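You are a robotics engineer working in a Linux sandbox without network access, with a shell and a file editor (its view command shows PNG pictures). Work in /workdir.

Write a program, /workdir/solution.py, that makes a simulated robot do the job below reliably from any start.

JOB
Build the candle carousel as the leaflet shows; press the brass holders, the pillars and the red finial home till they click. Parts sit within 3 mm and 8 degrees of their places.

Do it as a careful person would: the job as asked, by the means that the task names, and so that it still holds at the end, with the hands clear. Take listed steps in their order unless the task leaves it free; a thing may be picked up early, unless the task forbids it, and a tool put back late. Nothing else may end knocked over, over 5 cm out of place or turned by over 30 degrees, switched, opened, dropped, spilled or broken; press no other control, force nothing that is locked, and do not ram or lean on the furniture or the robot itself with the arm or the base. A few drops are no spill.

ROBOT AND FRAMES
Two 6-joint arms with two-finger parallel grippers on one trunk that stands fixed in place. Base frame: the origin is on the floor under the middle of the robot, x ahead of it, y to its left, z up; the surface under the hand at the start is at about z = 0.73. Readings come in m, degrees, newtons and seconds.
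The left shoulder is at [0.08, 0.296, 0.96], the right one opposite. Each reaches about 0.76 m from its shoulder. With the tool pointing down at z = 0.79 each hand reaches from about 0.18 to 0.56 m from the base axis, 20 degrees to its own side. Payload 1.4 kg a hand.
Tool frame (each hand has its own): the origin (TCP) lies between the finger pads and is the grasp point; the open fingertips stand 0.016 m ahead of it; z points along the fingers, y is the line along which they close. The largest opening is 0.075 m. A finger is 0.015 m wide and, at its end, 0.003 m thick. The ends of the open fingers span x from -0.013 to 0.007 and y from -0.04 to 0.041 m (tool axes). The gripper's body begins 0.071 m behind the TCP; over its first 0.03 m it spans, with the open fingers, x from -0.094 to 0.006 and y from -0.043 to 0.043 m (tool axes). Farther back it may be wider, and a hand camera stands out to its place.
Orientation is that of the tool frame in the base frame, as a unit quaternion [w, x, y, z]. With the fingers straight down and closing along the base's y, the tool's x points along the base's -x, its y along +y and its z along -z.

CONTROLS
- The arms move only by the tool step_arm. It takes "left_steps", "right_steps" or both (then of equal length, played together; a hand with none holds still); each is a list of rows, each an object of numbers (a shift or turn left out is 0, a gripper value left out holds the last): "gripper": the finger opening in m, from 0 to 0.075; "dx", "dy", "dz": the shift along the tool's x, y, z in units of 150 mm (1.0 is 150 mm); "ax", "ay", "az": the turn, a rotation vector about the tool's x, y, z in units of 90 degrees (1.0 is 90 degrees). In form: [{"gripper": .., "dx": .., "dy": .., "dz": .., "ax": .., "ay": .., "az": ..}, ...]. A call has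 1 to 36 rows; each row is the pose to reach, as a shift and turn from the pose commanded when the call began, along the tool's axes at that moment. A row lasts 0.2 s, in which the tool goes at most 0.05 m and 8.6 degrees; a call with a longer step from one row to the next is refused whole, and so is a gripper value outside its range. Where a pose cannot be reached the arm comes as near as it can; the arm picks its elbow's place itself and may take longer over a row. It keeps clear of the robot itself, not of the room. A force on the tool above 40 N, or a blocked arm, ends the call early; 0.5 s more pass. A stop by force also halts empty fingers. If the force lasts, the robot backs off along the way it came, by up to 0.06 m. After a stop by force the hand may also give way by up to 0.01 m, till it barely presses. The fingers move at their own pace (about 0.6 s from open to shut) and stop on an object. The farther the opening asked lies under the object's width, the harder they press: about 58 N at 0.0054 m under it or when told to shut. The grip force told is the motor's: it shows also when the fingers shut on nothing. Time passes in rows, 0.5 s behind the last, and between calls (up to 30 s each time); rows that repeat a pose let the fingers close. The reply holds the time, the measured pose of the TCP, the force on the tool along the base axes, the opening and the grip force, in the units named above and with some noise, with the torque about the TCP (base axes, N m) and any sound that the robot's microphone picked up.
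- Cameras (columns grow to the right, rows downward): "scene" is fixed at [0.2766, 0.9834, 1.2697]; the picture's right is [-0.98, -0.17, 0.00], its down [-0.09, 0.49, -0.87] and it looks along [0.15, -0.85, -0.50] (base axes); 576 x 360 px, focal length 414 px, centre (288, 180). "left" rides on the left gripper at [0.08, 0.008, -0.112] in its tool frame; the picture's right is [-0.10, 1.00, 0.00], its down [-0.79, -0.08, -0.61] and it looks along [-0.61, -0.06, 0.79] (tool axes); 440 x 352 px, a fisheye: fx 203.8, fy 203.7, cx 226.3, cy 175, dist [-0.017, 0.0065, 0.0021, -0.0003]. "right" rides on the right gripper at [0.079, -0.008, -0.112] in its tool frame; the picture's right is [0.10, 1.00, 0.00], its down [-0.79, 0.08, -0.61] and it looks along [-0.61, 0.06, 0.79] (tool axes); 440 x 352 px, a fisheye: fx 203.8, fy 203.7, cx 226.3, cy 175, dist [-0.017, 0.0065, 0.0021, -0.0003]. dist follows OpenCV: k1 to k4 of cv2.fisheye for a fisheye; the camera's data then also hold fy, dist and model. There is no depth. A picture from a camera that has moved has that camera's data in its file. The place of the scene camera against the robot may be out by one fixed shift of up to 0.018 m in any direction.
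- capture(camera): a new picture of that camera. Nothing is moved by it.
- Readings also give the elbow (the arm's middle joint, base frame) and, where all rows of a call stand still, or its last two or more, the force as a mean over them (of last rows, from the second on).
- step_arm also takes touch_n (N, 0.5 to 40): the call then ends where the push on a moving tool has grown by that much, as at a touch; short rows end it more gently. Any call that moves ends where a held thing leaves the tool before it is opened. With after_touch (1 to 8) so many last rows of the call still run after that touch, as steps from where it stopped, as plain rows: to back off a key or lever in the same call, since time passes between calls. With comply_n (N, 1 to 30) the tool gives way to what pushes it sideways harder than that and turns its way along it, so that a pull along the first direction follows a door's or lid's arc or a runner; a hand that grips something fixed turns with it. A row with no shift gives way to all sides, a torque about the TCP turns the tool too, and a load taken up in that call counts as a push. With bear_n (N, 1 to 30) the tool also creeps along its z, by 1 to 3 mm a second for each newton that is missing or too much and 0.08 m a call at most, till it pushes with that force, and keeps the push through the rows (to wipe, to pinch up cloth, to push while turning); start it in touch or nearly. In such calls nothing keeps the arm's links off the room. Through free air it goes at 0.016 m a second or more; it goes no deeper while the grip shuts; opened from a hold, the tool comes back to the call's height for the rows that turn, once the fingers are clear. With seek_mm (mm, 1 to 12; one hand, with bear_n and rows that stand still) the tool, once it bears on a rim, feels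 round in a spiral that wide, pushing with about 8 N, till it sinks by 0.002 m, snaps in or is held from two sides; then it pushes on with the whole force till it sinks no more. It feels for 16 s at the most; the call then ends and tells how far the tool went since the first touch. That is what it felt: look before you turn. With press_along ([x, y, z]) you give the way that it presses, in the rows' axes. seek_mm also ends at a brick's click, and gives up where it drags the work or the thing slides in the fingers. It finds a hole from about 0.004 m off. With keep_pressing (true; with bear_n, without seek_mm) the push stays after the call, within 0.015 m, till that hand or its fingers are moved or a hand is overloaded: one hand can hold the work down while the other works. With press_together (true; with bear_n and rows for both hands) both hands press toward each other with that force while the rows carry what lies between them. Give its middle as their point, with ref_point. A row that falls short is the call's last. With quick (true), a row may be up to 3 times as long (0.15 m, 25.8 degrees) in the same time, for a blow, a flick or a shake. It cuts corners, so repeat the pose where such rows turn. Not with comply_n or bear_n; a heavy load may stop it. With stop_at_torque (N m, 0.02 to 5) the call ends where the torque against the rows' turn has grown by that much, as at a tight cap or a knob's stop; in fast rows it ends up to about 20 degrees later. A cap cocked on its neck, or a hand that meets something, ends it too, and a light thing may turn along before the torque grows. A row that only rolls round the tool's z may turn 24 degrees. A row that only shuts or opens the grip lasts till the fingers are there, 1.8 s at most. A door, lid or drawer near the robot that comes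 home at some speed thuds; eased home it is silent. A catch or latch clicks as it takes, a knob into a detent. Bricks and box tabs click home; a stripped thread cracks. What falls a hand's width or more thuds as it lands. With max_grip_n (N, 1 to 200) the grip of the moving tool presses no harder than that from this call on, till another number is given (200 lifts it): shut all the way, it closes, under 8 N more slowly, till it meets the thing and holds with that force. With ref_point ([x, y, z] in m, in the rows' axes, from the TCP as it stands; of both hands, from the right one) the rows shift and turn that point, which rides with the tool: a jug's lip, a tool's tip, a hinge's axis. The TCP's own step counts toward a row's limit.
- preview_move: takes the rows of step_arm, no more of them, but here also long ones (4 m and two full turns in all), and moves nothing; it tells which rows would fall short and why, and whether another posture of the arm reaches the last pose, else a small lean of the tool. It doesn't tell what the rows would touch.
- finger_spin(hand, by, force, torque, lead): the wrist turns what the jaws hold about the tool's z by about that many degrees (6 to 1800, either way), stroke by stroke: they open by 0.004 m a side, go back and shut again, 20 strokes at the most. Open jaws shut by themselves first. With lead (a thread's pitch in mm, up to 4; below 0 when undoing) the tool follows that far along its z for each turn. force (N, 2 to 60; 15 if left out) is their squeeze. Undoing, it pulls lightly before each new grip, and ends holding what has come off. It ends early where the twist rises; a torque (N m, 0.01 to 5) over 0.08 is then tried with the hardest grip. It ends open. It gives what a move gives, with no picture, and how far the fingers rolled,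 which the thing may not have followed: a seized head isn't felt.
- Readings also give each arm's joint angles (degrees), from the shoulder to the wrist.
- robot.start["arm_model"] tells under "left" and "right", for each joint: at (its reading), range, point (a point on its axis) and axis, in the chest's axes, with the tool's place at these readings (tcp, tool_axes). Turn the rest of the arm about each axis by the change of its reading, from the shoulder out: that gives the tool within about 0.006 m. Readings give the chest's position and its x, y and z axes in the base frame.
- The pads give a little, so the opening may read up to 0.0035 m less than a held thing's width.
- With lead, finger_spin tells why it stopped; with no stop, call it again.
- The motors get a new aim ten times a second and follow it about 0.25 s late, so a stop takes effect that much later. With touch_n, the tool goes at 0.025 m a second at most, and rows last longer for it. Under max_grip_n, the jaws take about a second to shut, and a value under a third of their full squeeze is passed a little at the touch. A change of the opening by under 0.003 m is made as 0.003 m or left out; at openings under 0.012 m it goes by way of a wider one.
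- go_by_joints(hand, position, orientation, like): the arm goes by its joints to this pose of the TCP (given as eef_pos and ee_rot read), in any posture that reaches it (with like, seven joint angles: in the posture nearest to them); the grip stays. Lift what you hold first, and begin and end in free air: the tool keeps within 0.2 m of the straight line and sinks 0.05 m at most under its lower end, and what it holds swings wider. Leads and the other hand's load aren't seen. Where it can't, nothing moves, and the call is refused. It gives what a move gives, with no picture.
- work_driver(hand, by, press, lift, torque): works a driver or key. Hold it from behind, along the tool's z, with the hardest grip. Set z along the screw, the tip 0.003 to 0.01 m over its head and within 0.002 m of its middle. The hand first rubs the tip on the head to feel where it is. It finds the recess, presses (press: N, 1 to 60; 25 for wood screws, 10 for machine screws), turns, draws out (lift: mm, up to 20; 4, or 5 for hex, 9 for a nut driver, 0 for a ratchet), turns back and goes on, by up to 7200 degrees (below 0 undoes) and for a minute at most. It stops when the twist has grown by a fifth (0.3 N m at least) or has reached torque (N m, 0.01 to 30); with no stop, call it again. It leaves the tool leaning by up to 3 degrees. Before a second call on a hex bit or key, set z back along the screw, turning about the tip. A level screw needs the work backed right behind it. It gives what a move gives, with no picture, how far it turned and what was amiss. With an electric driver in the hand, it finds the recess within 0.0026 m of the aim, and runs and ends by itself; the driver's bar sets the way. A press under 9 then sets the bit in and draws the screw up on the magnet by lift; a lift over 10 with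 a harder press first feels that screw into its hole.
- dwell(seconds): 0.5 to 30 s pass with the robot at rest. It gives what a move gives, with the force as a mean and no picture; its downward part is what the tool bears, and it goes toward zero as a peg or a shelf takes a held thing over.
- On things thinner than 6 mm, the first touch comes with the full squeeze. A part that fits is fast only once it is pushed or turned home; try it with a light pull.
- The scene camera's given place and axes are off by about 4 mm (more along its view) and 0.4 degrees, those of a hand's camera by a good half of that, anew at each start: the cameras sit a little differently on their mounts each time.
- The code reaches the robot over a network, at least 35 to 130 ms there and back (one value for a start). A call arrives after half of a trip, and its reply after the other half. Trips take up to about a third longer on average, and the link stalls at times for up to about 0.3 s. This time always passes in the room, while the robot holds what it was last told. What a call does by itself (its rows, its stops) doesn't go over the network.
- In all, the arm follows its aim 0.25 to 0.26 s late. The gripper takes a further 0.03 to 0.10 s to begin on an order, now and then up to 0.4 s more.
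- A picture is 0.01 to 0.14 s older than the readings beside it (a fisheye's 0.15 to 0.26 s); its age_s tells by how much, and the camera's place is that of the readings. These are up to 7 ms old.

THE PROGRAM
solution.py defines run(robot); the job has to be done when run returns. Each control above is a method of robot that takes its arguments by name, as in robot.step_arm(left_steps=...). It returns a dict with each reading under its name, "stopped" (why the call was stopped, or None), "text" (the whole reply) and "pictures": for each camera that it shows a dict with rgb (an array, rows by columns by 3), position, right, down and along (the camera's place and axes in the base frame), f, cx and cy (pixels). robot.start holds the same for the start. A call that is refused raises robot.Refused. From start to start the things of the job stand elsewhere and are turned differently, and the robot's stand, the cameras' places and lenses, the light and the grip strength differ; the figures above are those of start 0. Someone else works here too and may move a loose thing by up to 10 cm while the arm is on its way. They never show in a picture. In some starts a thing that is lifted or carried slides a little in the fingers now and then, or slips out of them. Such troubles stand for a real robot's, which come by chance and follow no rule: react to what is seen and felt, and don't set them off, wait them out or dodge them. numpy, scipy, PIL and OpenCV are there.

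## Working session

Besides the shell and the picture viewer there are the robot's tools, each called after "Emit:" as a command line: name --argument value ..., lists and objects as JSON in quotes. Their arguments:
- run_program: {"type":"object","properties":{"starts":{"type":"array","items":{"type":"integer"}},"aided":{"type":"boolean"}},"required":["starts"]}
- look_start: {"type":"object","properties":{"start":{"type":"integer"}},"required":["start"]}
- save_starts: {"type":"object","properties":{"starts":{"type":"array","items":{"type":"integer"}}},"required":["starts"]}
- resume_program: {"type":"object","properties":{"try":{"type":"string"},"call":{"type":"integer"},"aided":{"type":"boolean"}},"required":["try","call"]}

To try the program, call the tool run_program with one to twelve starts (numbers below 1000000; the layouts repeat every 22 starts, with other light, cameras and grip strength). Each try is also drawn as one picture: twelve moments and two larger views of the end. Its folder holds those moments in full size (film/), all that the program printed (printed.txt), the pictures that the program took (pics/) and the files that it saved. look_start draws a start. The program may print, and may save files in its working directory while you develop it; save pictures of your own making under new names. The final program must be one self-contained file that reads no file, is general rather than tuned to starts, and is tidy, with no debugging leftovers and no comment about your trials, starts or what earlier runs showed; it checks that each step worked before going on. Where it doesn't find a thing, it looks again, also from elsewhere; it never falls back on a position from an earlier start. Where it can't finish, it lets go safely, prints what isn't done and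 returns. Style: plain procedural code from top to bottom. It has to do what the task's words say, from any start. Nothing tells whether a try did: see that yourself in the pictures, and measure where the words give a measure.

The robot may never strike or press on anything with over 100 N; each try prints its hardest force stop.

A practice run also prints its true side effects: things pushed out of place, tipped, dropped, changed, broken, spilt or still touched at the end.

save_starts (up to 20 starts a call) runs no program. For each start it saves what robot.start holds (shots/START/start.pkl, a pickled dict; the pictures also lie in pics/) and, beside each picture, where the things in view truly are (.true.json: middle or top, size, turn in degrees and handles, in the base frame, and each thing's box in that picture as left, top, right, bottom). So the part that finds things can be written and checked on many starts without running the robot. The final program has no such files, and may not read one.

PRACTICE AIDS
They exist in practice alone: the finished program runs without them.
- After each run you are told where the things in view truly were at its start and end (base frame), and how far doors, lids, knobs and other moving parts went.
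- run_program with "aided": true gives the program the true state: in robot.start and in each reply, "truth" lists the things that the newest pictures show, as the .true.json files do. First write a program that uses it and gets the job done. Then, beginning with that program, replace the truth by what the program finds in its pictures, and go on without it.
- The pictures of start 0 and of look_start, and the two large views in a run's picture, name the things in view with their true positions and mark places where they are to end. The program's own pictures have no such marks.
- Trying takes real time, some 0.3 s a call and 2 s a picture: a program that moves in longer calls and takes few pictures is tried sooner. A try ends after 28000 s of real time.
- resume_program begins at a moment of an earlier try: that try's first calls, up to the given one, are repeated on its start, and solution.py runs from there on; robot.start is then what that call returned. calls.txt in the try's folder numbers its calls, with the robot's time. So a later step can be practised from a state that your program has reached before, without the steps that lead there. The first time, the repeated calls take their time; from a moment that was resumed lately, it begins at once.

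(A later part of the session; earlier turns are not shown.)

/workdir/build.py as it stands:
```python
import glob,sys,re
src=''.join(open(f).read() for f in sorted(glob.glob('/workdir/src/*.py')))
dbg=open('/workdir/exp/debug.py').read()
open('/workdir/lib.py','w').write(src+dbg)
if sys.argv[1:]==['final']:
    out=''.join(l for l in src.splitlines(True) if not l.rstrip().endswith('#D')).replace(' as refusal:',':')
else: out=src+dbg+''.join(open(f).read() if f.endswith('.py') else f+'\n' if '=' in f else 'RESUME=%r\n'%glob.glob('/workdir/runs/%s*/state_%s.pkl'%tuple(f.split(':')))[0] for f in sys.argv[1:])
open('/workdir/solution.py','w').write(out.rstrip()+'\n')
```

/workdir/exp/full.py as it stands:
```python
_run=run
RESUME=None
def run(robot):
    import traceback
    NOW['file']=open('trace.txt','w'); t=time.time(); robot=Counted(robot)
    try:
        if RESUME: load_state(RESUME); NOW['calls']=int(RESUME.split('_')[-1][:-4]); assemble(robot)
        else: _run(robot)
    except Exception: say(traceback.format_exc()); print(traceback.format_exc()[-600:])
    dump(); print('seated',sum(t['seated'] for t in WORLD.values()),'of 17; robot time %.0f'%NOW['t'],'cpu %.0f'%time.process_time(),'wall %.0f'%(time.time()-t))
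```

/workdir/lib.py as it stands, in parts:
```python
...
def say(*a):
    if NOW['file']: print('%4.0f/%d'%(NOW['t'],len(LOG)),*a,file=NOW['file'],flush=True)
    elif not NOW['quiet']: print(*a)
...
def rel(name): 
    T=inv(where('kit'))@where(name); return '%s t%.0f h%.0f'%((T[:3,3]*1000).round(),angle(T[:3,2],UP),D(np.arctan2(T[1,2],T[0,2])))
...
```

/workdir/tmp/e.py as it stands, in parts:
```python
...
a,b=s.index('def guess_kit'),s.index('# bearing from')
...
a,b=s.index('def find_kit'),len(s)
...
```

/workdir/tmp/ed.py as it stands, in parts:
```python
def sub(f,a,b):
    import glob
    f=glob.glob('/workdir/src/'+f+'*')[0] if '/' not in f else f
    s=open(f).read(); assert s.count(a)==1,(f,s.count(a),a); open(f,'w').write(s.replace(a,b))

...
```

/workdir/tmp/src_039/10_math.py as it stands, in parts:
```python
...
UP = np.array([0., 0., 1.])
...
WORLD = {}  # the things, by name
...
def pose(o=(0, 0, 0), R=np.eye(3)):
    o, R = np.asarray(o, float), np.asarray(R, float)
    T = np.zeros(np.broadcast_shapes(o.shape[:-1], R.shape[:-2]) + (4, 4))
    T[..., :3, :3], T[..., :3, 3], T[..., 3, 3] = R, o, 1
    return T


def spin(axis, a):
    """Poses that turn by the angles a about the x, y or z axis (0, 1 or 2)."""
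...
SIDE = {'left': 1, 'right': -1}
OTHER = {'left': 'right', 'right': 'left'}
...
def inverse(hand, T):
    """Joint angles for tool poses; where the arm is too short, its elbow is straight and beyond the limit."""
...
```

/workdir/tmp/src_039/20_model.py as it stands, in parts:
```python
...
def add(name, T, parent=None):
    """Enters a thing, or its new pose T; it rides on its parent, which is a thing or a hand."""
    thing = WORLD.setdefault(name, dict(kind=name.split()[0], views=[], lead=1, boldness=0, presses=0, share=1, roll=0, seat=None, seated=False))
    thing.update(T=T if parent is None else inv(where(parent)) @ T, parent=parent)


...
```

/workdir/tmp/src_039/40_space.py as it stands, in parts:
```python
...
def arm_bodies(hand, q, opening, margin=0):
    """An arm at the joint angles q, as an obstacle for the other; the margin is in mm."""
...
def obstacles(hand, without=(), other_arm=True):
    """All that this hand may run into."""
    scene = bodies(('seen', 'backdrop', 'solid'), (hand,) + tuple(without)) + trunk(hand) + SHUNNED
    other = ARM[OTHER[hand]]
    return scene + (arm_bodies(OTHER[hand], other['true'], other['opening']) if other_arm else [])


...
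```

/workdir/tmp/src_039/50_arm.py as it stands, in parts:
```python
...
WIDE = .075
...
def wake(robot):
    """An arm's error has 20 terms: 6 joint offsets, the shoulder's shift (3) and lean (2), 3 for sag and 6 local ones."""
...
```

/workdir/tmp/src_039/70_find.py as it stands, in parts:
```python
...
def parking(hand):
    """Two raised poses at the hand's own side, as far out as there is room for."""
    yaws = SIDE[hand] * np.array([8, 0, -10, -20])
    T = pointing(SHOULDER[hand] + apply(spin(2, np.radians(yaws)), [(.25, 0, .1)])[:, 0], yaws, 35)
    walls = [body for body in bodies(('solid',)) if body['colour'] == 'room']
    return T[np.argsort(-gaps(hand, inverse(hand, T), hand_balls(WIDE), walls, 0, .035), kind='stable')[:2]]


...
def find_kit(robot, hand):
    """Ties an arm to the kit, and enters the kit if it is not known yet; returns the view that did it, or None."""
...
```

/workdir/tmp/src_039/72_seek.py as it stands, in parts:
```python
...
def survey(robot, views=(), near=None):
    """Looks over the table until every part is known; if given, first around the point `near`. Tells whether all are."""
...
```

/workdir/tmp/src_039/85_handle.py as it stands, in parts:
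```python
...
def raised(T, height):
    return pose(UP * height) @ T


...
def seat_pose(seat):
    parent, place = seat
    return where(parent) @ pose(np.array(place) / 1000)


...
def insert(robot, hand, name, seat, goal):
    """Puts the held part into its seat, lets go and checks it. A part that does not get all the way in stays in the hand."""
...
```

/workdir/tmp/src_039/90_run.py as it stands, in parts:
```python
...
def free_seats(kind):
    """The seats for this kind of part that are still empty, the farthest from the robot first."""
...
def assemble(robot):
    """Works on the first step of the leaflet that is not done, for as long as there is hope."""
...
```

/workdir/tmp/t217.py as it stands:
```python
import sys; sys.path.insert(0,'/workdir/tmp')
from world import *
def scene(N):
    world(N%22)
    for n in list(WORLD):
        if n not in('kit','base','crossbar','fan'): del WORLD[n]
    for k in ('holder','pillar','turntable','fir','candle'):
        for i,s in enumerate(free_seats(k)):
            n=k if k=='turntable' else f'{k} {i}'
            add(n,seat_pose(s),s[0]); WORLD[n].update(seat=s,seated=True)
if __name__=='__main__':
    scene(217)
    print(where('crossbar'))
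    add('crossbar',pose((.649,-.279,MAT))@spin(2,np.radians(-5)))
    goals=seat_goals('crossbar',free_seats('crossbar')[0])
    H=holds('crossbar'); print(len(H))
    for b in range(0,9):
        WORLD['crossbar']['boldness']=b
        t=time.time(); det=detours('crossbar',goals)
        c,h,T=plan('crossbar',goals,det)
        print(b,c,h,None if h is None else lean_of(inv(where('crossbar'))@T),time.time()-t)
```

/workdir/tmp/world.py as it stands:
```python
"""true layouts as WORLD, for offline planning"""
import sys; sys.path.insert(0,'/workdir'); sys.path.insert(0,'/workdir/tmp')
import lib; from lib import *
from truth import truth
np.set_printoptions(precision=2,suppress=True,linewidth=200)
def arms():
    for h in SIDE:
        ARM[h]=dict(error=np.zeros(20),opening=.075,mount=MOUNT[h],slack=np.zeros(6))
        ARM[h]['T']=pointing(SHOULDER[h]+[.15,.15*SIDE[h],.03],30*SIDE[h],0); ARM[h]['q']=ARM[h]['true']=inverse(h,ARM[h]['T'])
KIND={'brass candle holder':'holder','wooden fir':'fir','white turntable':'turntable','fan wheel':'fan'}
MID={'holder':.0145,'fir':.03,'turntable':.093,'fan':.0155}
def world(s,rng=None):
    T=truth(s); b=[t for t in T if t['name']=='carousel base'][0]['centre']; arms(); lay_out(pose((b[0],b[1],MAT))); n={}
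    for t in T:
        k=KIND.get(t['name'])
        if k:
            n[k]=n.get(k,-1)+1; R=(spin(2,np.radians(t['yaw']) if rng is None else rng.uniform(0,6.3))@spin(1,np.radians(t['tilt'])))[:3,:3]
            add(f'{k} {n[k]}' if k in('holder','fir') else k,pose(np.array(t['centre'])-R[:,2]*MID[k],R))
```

```bash
cd /workdir && cat src/70_find.py && sed -n '/^def survey/,$p' src/72_seek.py && cat tmp/ed.py
```

```text
# ---------------------------------------------------------------- finding the kit

def in_kit(x, y, z=0):
    return where('kit') @ pose(np.array([x, y, z]) / 1000)


# where the parts that come in racks are packed
PACKED = {'crossbar': [(118, -240, 12)], 'candle': [(-145, -170 - 60 * i, 0) for i in range(4)], 'pillar': [(25, -165 - 65 * i, 3) for i in range(2)]}


def lay_out(T):
    """Enters the kit as it is packed."""
    WORLD.clear()
    add('kit', T)
    add('base', T, 'kit')
    for kind, places in PACKED.items():
        for i, place in enumerate(places):
            add(f'{kind} {i}' if len(places) > 1 else kind, in_kit(*place), 'kit')


def guess_kit(view, count):
    """The poses within the robot's reach at which a plan of the kit matches a plan view of the picture best."""
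    step, weights, scores, yaws = .005, np.array([1, .7, .25]), [], np.radians([0, -8, 8, -16, 16])
    X = np.dstack(np.meshgrid(np.arange(.07, .98, step), np.arange(-.75, .9, step), MAT + .008, indexing='ij'))
    seen = lookup(view['mask'], project(view, X)).astype(np.float32)
    picture = np.float32(lookup(view['colours'], project(view, X)) * weights * seen[..., None])
    P = np.dstack(np.meshgrid(np.arange(-46, 47) * step, np.arange(-90, 91) * step, 0, indexing='ij'))
    things = [b for b in SHAPES['kit'] + SHAPES['base'] if b['role'] != 'solid']
    colours = np.array([MATERIALS[b['colour']][:3] for b in things] + [MATERIALS['table'][:3]]) * weights
    for yaw in yaws:
        Y = P @ turn(UP * yaw)
        used = np.float32((np.abs(Y[..., :2] + [.02, 0]) < [.195, .43]).all(2))
        model = np.float32(colours[cast(things, 20 * UP, unit(Y.reshape(-1, 3) - 20 * UP))[1]].reshape(Y.shape) * used[..., None])
        n, both, squares, model_squares, *sums = [cv2.matchTemplate(np.ascontiguousarray(a), np.ascontiguousarray(b), cv2.TM_CCORR) for a, b in
                                                  [(seen, used), (picture, model), ((picture ** 2).sum(2), used), (seen, (model ** 2).sum(2))]
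                                                  + [(picture[..., c], used) for c in range(3)] + [(seen, model[..., c]) for c in range(3)]]
        a, b = np.array(sums[:3]), np.array(sums[3:])
        spreads = np.maximum((n * squares - (a * a).sum(0)) * (n * model_squares - (b * b).sum(0)), 1e5)
        scores.append((n * both - (a * b).sum(0)) / np.sqrt(spreads) * np.minimum(n / 5000, 1) - .3 * abs(yaw))
    score, X, found = np.max(scores, 0), X[46:-46, 90:-90], []
    for _ in range(count):
        i = np.unravel_index(score.argmax(), score.shape)
        found.append(pose((*X[i][:2], MAT)) @ spin(2, yaws[np.argmax(scores, 0)[i]]))
        score[norm(X - X[i]) < .07] = -2
    return found


# bearing from the shoulder, distance, tilt and yaw of poses that overlook the table (left arm; mirrored for the right)
OVERLOOKS = [(-35, .3, 12, -15), (0, .38, 22, 0), (-50, .23, 0, -10), (5, .19, 0, 0), (42, .28, 6, 10)]


def overlook(hand, toward, reach, tilt, yaw):
    point = SHOULDER[hand] + reach * turn(UP * np.radians(SIDE[hand] * toward))[:, 0] + UP * (.05 if tilt > 10 else .025)
    return pointing(point, SIDE[hand] * yaw, tilt)


def parking(hand):
    """Two raised poses at the hand's own side, as far out as there is room for."""
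    yaws = SIDE[hand] * np.array([8, 0, -10, -20])
    T = pointing(SHOULDER[hand] + apply(spin(2, np.radians(yaws)), [(.25, 0, .1)])[:, 0], yaws, 35)
    walls = [body for body in bodies(('solid',)) if body['colour'] == 'room']
    return T[np.argsort(-gaps(hand, inverse(hand, T), hand_balls(WIDE), walls, 0, .035), kind='stable')[:2]]


def park(robot, hand):
    """Takes a hand out of the way; tells whether it is there."""
    T = parking(hand)
    return norm(T[:, :3, 3] - where(hand)[:3, 3]).min() < .02 or any(go(robot, hand, place, WIDE) for place in T)


def make_room(robot, hand):
    """Parks the other hand, for which this one may have to step back first."""
    if not park(robot, OTHER[hand]) and not laden(hand):
        park(robot, hand)
        park(robot, OTHER[hand])


def look_down(robot, hand, point, swing=0, n=3000):
    """A view from high above on a point of the table."""
    toward, point = bearing(hand, point), np.r_[point[:2], MAT]
    yaw = toward / 2 + SIDE[hand] * swing + RNG.uniform(-40, 40, n)
    places = apply(pose(SHOULDER[hand]) @ spin(2, np.radians(toward + RNG.uniform(-35, 35, n))), RNG.uniform((.16, 0, .025), (.42, 0, .05), (n, 1, 3)))
    T = pointing(places[:, 0], yaw, RNG.uniform(-20, 40, n))
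    seen, Q = apply(inv(T @ ARM[hand]['mount']), point[None])[:, 0], inverse(hand, T)
    cost = (angle(seen, np.array([0, -.25, 1])) / 12) ** 2 + norm(seen) / .03 + ((yaw - toward / 2 - SIDE[hand] * swing) / 25) ** 2
    good = np.nonzero(leeway(Q) > 5)[0]
    good = good[np.argsort(cost[good])][:300]
    for i in good[room(hand, Q[good], own_balls(hand), obstacles(hand)) > .025][:4]:
        if go(robot, hand, T[i], WIDE):
            break
    return look(robot, hand, bare=ARM[hand]['opening'] > WIDE - .002)


def find_kit(robot, hand):
    """Ties an arm to the kit, and enters the kit if it is not known yet; returns the view that did it, or None."""
    known = 'kit' in WORLD
    for place in OVERLOOKS:
        go(robot, hand, overlook(hand, *place), WIDE)
        view = shoot(robot, hand, bare=True)
        expected = view['T']
        for guess in guess_kit(view, 4) + ([where('kit')] if known else []):
            if not known:
                lay_out(guess)
            view['T'] = where('kit') @ inv(guess) @ expected
            for _ in range(2):
                locate(view, spread((12, 12, 7), 2.5), spread(.01, .01))
            say('  kit', hand, guess[:2, 3], 'fit %.2f' % view['fit'])  #D
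            if view['fit'] > .45:
                if not known:
                    camera = inv(where('kit')) @ view['T']
                    kit = expected @ inv(camera)
                    lay_out(pose((*kit[:2, 3], MAT)) @ spin(2, rotvec(kit[:3, :3])[2]))
                    view['T'] = where('kit') @ camera
                learn(hand, error_gain(hand, ARM[hand]['true'], expected[:3, 3]), expected, view)
                return view
        if not known:
            WORLD.clear()
    return None


def survey(robot, views=(), near=None):
    """Looks over the table until every part is known; if given, first around the point `near`. Tells whether all are."""
    views = list(views)
    for attempt in range(3):
        places = [(hand, in_kit(x + 40 * attempt, y + 50 * (0, 1, -1)[attempt])[:3, 3]) for hand, x, y in SURVEY]
        if near is not None and not attempt:
            hand = min(SIDE, key=lambda h: norm(near - SHOULDER[h]))
            places = [(hand, near + [0, y, 0]) for y in (-.06, .06)]
        for hand, point in places:
            make_room(robot, hand)
            views.append(look_down(robot, hand, point, 25 * (0, 1, -1)[attempt]))
        spot([name for name in PARTS if name not in WORLD], views)
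        if all(name in WORLD for name in PARTS):
            return True
    return False


def sub(f,a,b):
    import glob
    f=glob.glob('/workdir/src/'+f+'*')[0] if '/' not in f else f
    s=open(f).read(); assert s.count(a)==1,(f,s.count(a),a); open(f,'w').write(s.replace(a,b))

def swap(f,name,new):
    import glob,re
    f=glob.glob('/workdir/src/'+f+'*')[0]; s=open(f).read()
    m=re.search(r'^def %s\(.*?(?=\n\n\n|\Z)'%name,s,re.S|re.M); assert m,name
    open(f,'w').write(s[:m.start()]+new.strip('\n')+s[m.end():])
```

```bash
cd /workdir && python - <<'E'
import sys; sys.path.insert(0,'tmp')
from ed import sub
sub('80','''def strain(hand, name, T, rise):
    """How tight it is for the open hand to reach the tool poses T along its fingers, and to rise from them; infinite where it cannot."""
''','''def sunk(scene, depth):
    """The scene with its ground lowered, for a fingertip may brush the mat or the table."""
    return [dict(body, T=pose(-UP * depth) @ body['T']) if body['colour'] in ('mat', 'table') else body for body in scene]


def strain(hand, name, T, rise):
    """How tight it is for the open hand to reach the tool poses T along its fingers, and to rise from them; infinite where it cannot.
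    The more often no way to take the part was found, the less room is asked for."""
''')
sub('80','''    scene = obstacles(hand, [name], False) + arm_bodies(OTHER[hand], inverse(OTHER[hand], parking(OTHER[hand])[0]), WIDE, -8)
''','''    scene = sunk(obstacles(hand, [name], False), .001 * min(boldness - give, 3))
    scene += arm_bodies(OTHER[hand], inverse(OTHER[hand], parking(OTHER[hand])[0]), WIDE, -8)
''')
sub('85','''    scene = [dict(body, T=raised(body['T'], -.008 * (body['colour'] in ('mat', 'table')))) for body in obstacles(hand, [name], False)]
''','''    scene = sunk(obstacles(hand, [name], False), .008)
''')
E
cat > exp/e217.py <<'E'
def _run(robot):
    wake(robot)
    views=[find_kit(robot,h) for h in SIDE]
    for n in list(WORLD):
        if n not in ('kit','base'): del WORLD[n]
    for k in ('holder','pillar','turntable','fir','candle'):
        for i,s in enumerate(free_seats(k)):
            n=k if k=='turntable' else f'{k} {i}'
            add(n,seat_pose(s)@spin(2,np.radians(5*(k=='turntable'))),s[0]); WORLD[n].update(seat=s,seated=True)
    survey(robot,views)
    for n in ('crossbar','fan','finial'): say(n, rel(n) if n in WORLD else None)
    assemble(robot)
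E
python build.py exp/full.py exp/e217.py && python tmp/t217.py; python -c "
import numpy as np
for p in ((.589,.048),(.594,-.006),(.545,.018)): print(np.degrees(np.arctan2(p[1]-.02,p[0]-.576)))"
```

```text
[[ 1.    0.    0.    0.69]
 [ 0.    1.    0.   -0.22]
 [ 0.    0.    1.    0.75]
 [ 0.    0.    0.    1.  ]]
1782
0 inf None None 4.727864027023315
1 inf None None 5.679443120956421
2 inf None None 6.588727712631226
3 inf None None 8.863282918930054
4 inf None None 10.725008964538574
5 9.456382293509924 right lean 0/18 at [-1. 26.  9.] 13.7304527759552
6 7.185259827015365 right lean -8/22 at [ -1. -69.   9.] 13.837827205657959
7 7.185259827015365 right lean -8/22 at [ -1. -69.   9.] 16.281612634658813
8 7.185259827015365 right lean -8/22 at [ -1. -69.   9.] 14.477992057800293
65.0952311919048
-55.30484646876601
-176.30861401354872
```

Emit:
resume_program --try "039_start217" --call 1093

```text
start 217: the program ran to its end; ended at 2327 s after 119 calls; force stops 0; side effects: none; picture: runs/040_start217/film.png
truly, at the start (base frame, m): carousel base middle [0.575, 0.02, 0.757], turned -90.0 degrees; small candle middle [0.43, -0.15, 0.774], turned -90.0 degrees; small candle middle [0.43, -0.21, 0.774], turned -90.0 degrees; small candle middle [0.43, -0.27, 0.774], turned -90.0 degrees; small candle middle [0.43, -0.33, 0.774], turned -90.0 degrees; white turntable middle [0.668, -0.385, 0.823], turned -84.0 degrees; wooden fir middle [0.413, 0.012, 0.772], turned -118.0 degrees; wooden fir middle [0.389, -0.063, 0.772], turned -71.0 degrees; wooden fir middle [0.477, -0.179, 0.772], turned 58.0 degrees; red crossbar middle [0.693, -0.22, 0.759], turned -90.0 degrees; fan wheel middle [0.61, 0.29, 0.757], turned -90.0 degrees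; turned pillar middle [0.6, -0.145, 0.815], turned -90.0 degrees; turned pillar middle [0.6, -0.21, 0.815], turned -90.0 degrees; brass candle holder middle [0.36, 0.346, 0.744], turned -99.0 degrees; brass candle holder middle [0.409, 0.294, 0.755], turned 167.0 degrees; brass candle holder middle [0.353, 0.19, 0.744], turned -101.0 degrees
truly, at the end (base frame, m): carousel base middle [0.575, 0.021, 0.757], turned -90.0 degrees; small candle middle [0.636, 0.082, 0.799], turned -118.0 degrees; small candle middle [0.634, -0.041, 0.799], turned 20.0 degrees; small candle middle [0.513, -0.039, 0.799], turned -77.0 degrees; small candle middle [0.515, 0.083, 0.799], turned 11.0 degrees; white turntable middle [0.578, 0.019, 0.841], turned 35.0 degrees; wooden fir middle [0.589, 0.048, 0.805], turned -148.0 degrees; wooden fir middle [0.594, -0.006, 0.803], turned 136.0 degrees; wooden fir middle [0.545, 0.018, 0.805], turned 46.0 degrees; red crossbar middle [0.662, -0.277, 0.747], turned -87.0 degrees; fan wheel middle [0.61, 0.29, 0.757], turned -90.0 degrees; turned pillar middle [0.575, 0.087, 0.821], turned -32.0 degrees; turned pillar middle [0.574, -0.045, 0.821], turned -72.0 degrees; brass candle holder middle [0.636, 0.082, 0.768], turned 107.0 degrees; brass candle holder middle [0.514, 0.083, 0.768], turned 41.0 degrees; brass candle holder middle [0.635, -0.04, 0.768], turned 132.0 degrees
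Stuck at the crossbar step. Not in place: fan, crossbar, finial
seated 14 of 17; robot time 2327 cpu 114 wall 378
```

```bash
cd /workdir; cut -c1-190 runs/040_start217/trace.txt | grep -v "look \|examine" | head -90
```

```text
2036/0   kit left [ 0.59 -0.  ] fit 0.55
2042/0   kit right [0.56 0.01] fit 0.54
2075/4 crossbar [  75. -301.    0.] t0 h98
2075/4 fan [ 36. 270.   0.] t0 h87
2075/4 finial [ -91. -372.    9.] t91 h123
2075/4 == call 30 crossbar
2075/4 CROSSBAR crossbar [  0   0 135] cost inf
2075/4   no plan crossbar [  75. -301.    0.] t0 h98
2090/5 == call 34 crossbar
2090/5 CROSSBAR crossbar [  0   0 135] cost inf
2090/5   no plan crossbar [  74. -300.    1.] t0 h86
2103/6 == call 38 crossbar
2103/6 CROSSBAR crossbar [  0   0 135] cost inf
2103/6   no plan crossbar [  74. -300.    1.] t0 h112
2117/7 == call 42 crossbar
2117/7 CROSSBAR crossbar [  0   0 135] cost inf
2117/7   no plan crossbar [  74. -299.    1.] t0 h151
2132/8 == call 46 crossbar
2132/8 CROSSBAR crossbar [  0   0 135] cost 11.0
2132/8   plan crossbar [  74. -299.    1.] t0 h167 cost 11.0 right lean 0/18 at [  1. -26.   9.]
2157/10   at crossbar share 0.79 cover 0.76 [ 0.1  0.2  0.2  0.4  0.3 -0.3] miss [ 0.08  5.71 -5.11]
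2163/10   MISSED crossbar 0.0
2164/10 LOST crossbar [  74. -299.    1.] t0 h-82
2177/12 == call 67 crossbar
2177/12 CROSSBAR crossbar [  0   0 135] cost inf
2177/12   no plan crossbar [  82. -301.   -0.] t0 h31
2189/13 == call 71 crossbar
2189/13 CROSSBAR crossbar [  0   0 135] cost inf
2189/13   no plan crossbar [  81. -300.    1.] t0 h-32
2203/14 == call 75 crossbar
2203/14 CROSSBAR crossbar [  0   0 135] cost inf
2203/14   no plan crossbar [  81. -300.    1.] t0 h33
2217/15 == call 79 crossbar
2217/15 CROSSBAR crossbar [  0   0 135] cost inf
2217/15   no plan crossbar [  81. -300.    1.] t0 h62
2231/16 == call 83 crossbar
2231/16 CROSSBAR crossbar [  0   0 135] cost inf
2231/16   no plan crossbar [  81. -300.    1.] t0 h89
2248/17 == call 87 crossbar
2248/17 CROSSBAR crossbar [  0   0 135] cost 8.8
2248/17   plan crossbar [  81. -300.    1.] t0 h146 cost 8.8 right lean -16/22 at [ 1. 69.  9.]
2275/19   at crossbar share 0.77 cover 0.88 [-0.1  0.1  0.2  0.4  0.6  0.2] miss [-3.76  9.18 -7.54]
2282/19   MISSED crossbar 0.0
2283/19 LOST crossbar [  81. -299.    1.] t1 h-38
2295/21 == call 109 crossbar
2295/21 CROSSBAR crossbar [  0   0 135] cost inf
2295/21   no plan crossbar [  88. -298.   -0.] t0 h-87
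2307/22 == call 113 crossbar
2307/22 CROSSBAR crossbar [  0   0 135] cost inf
2307/22   no plan crossbar [  86. -298.    1.] t0 h39
```

```bash
cd /workdir && rm -rf src && cp -r tmp/src_039 src && python build.py final && md5sum solution.py tmp/final_039.py runs/039_start218/solution.py && python -m py_compile solution.py && python tmp/lint.py; grep -nE "say\(|#D|open\(|pickle|truth|runs/|trial|debug|TODO" solution.py; grep -nE "^(import|from) " solution.py; grep -n "print(" solution.py; wc -l solution.py
python - <<'E'
for s in range(207,219):
    t=open(f'/workdir/runs/039_start{s}/calls.txt').read()
    print(s,'arm resyncs after a stopped call:',(t.count('go_by_joints')-2)//2,'| printed:',repr(open(f'/workdir/runs/039_start{s}/printed.txt').read().strip()))
E
for s in 208 213; do grep -n -B2 -A6 go_by_joints runs/039_start$s/calls.txt | tail -10 | tr '\n' ';'; echo; done
```

```text
600f34db52721f84d3fd60e26ec869ea  solution.py
600f34db52721f84d3fd60e26ec869ea  tmp/final_039.py
600f34db52721f84d3fd60e26ec869ea  runs/039_start218/solution.py
unused top ['run']
long lines 0 156
6:import functools
7:import itertools
9:import cv2
10:import numpy as np
11:from scipy.linalg import block_diag
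12:from scipy.spatial.transform import Rotation
2092:                print(f'Not done: {name} sits flush but did not click.')
2296:            print(f'Stuck at the {kind} step. Not in place:', ', '.join(name for name in PARTS if not seated(name)))
2309:        print('Nothing is done: the kit was not found.')
2312 solution.py
207 arm resyncs after a stopped call: 0 | printed: ''
208 arm resyncs after a stopped call: 1 | printed: ''
209 arm resyncs after a stopped call: 0 | printed: ''
210 arm resyncs after a stopped call: 0 | printed: ''
211 arm resyncs after a stopped call: 0 | printed: ''
212 arm resyncs after a stopped call: 0 | printed: ''
213 arm resyncs after a stopped call: 1 | printed: ''
214 arm resyncs after a stopped call: 0 | printed: ''
215 arm resyncs after a stopped call: 0 | printed: ''
216 arm resyncs after a stopped call: 0 | printed: ''
217 arm resyncs after a stopped call: 2 | printed: 'Stuck at the crossbar step. Not in place: fan, crossbar, finial'
218 arm resyncs after a stopped call: 0 | printed: ''
72-72 130.3 s step_arm;73-73 133.4 s step_arm;74:74 134.2 s go_by_joints;75:75 135.1 s go_by_joints;76-76 136.3 s step_arm;77-77 137.9 s step_arm;78-78 141.3 s step_arm;79-79 142.4 s dwell;80-80 142.5 s capture;81-81 142.8 s capture;
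973-973 1754.4 s step_arm;974-974 1757.5 s step_arm;975:975 1758.2 s go_by_joints;976:976 1759.0 s go_by_joints;977-977 1760.2 s step_arm;978-978 1761.8 s step_arm;979-979 1765.1 s step_arm;980-980 1766.2 s dwell;981-981 1766.2 s capture;982-982 1766.5 s capture;
```

```bash
cd /workdir && python - <<'E'
import glob,cv2,numpy as np
rows=[]
for s,call in ((208,74),(213,975)):
    L=open(f'runs/039_start{s}/calls.txt').read().splitlines()
    k=sum('capture' in l for l in L[:call])
    fs=sorted(glob.glob(f'runs/039_start{s}/pics/*.png'),key=lambda f:int(f.split('/')[-1].split('_')[0]))
    k+=len(fs)-sum('capture' in l for l in L)
    ims=[]
    for f in fs[k-3:k+5]:
        im=cv2.resize(cv2.imread(f),(330,264)); cv2.putText(im,f'{s} '+f.split('/')[-1][:-4],(2,14),0,.5,(0,255,255),1); ims.append(im)
    rows+=[np.hstack(ims[:4]),np.hstack(ims[4:])]
cv2.imwrite('tmp/a.png',np.vstack(rows))
E
```

```text
(no output)
```

View /workdir/tmp/a.png

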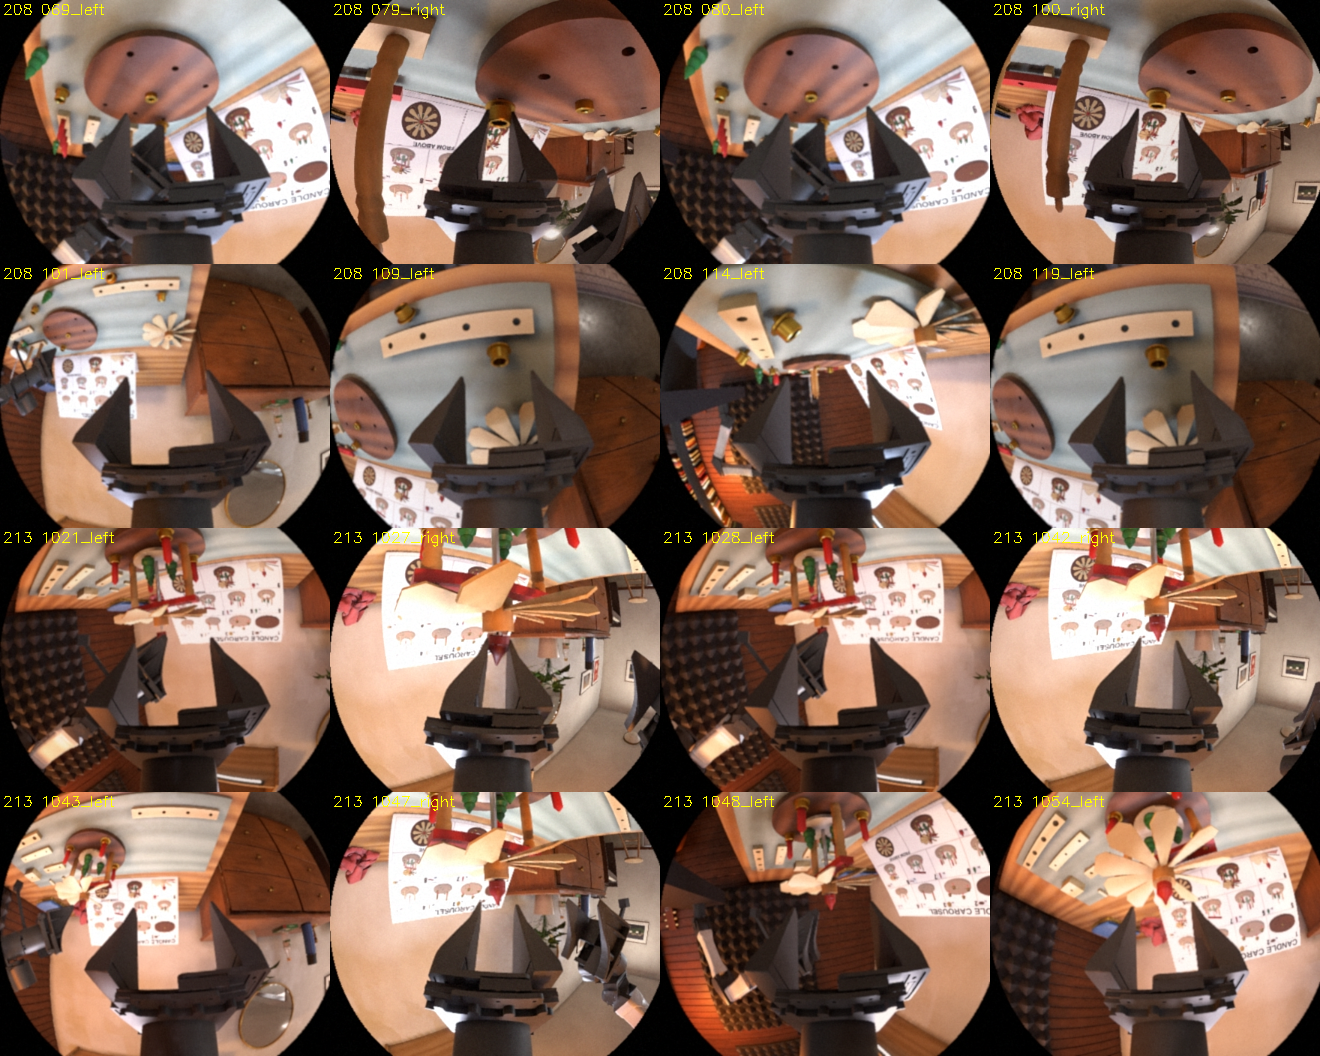

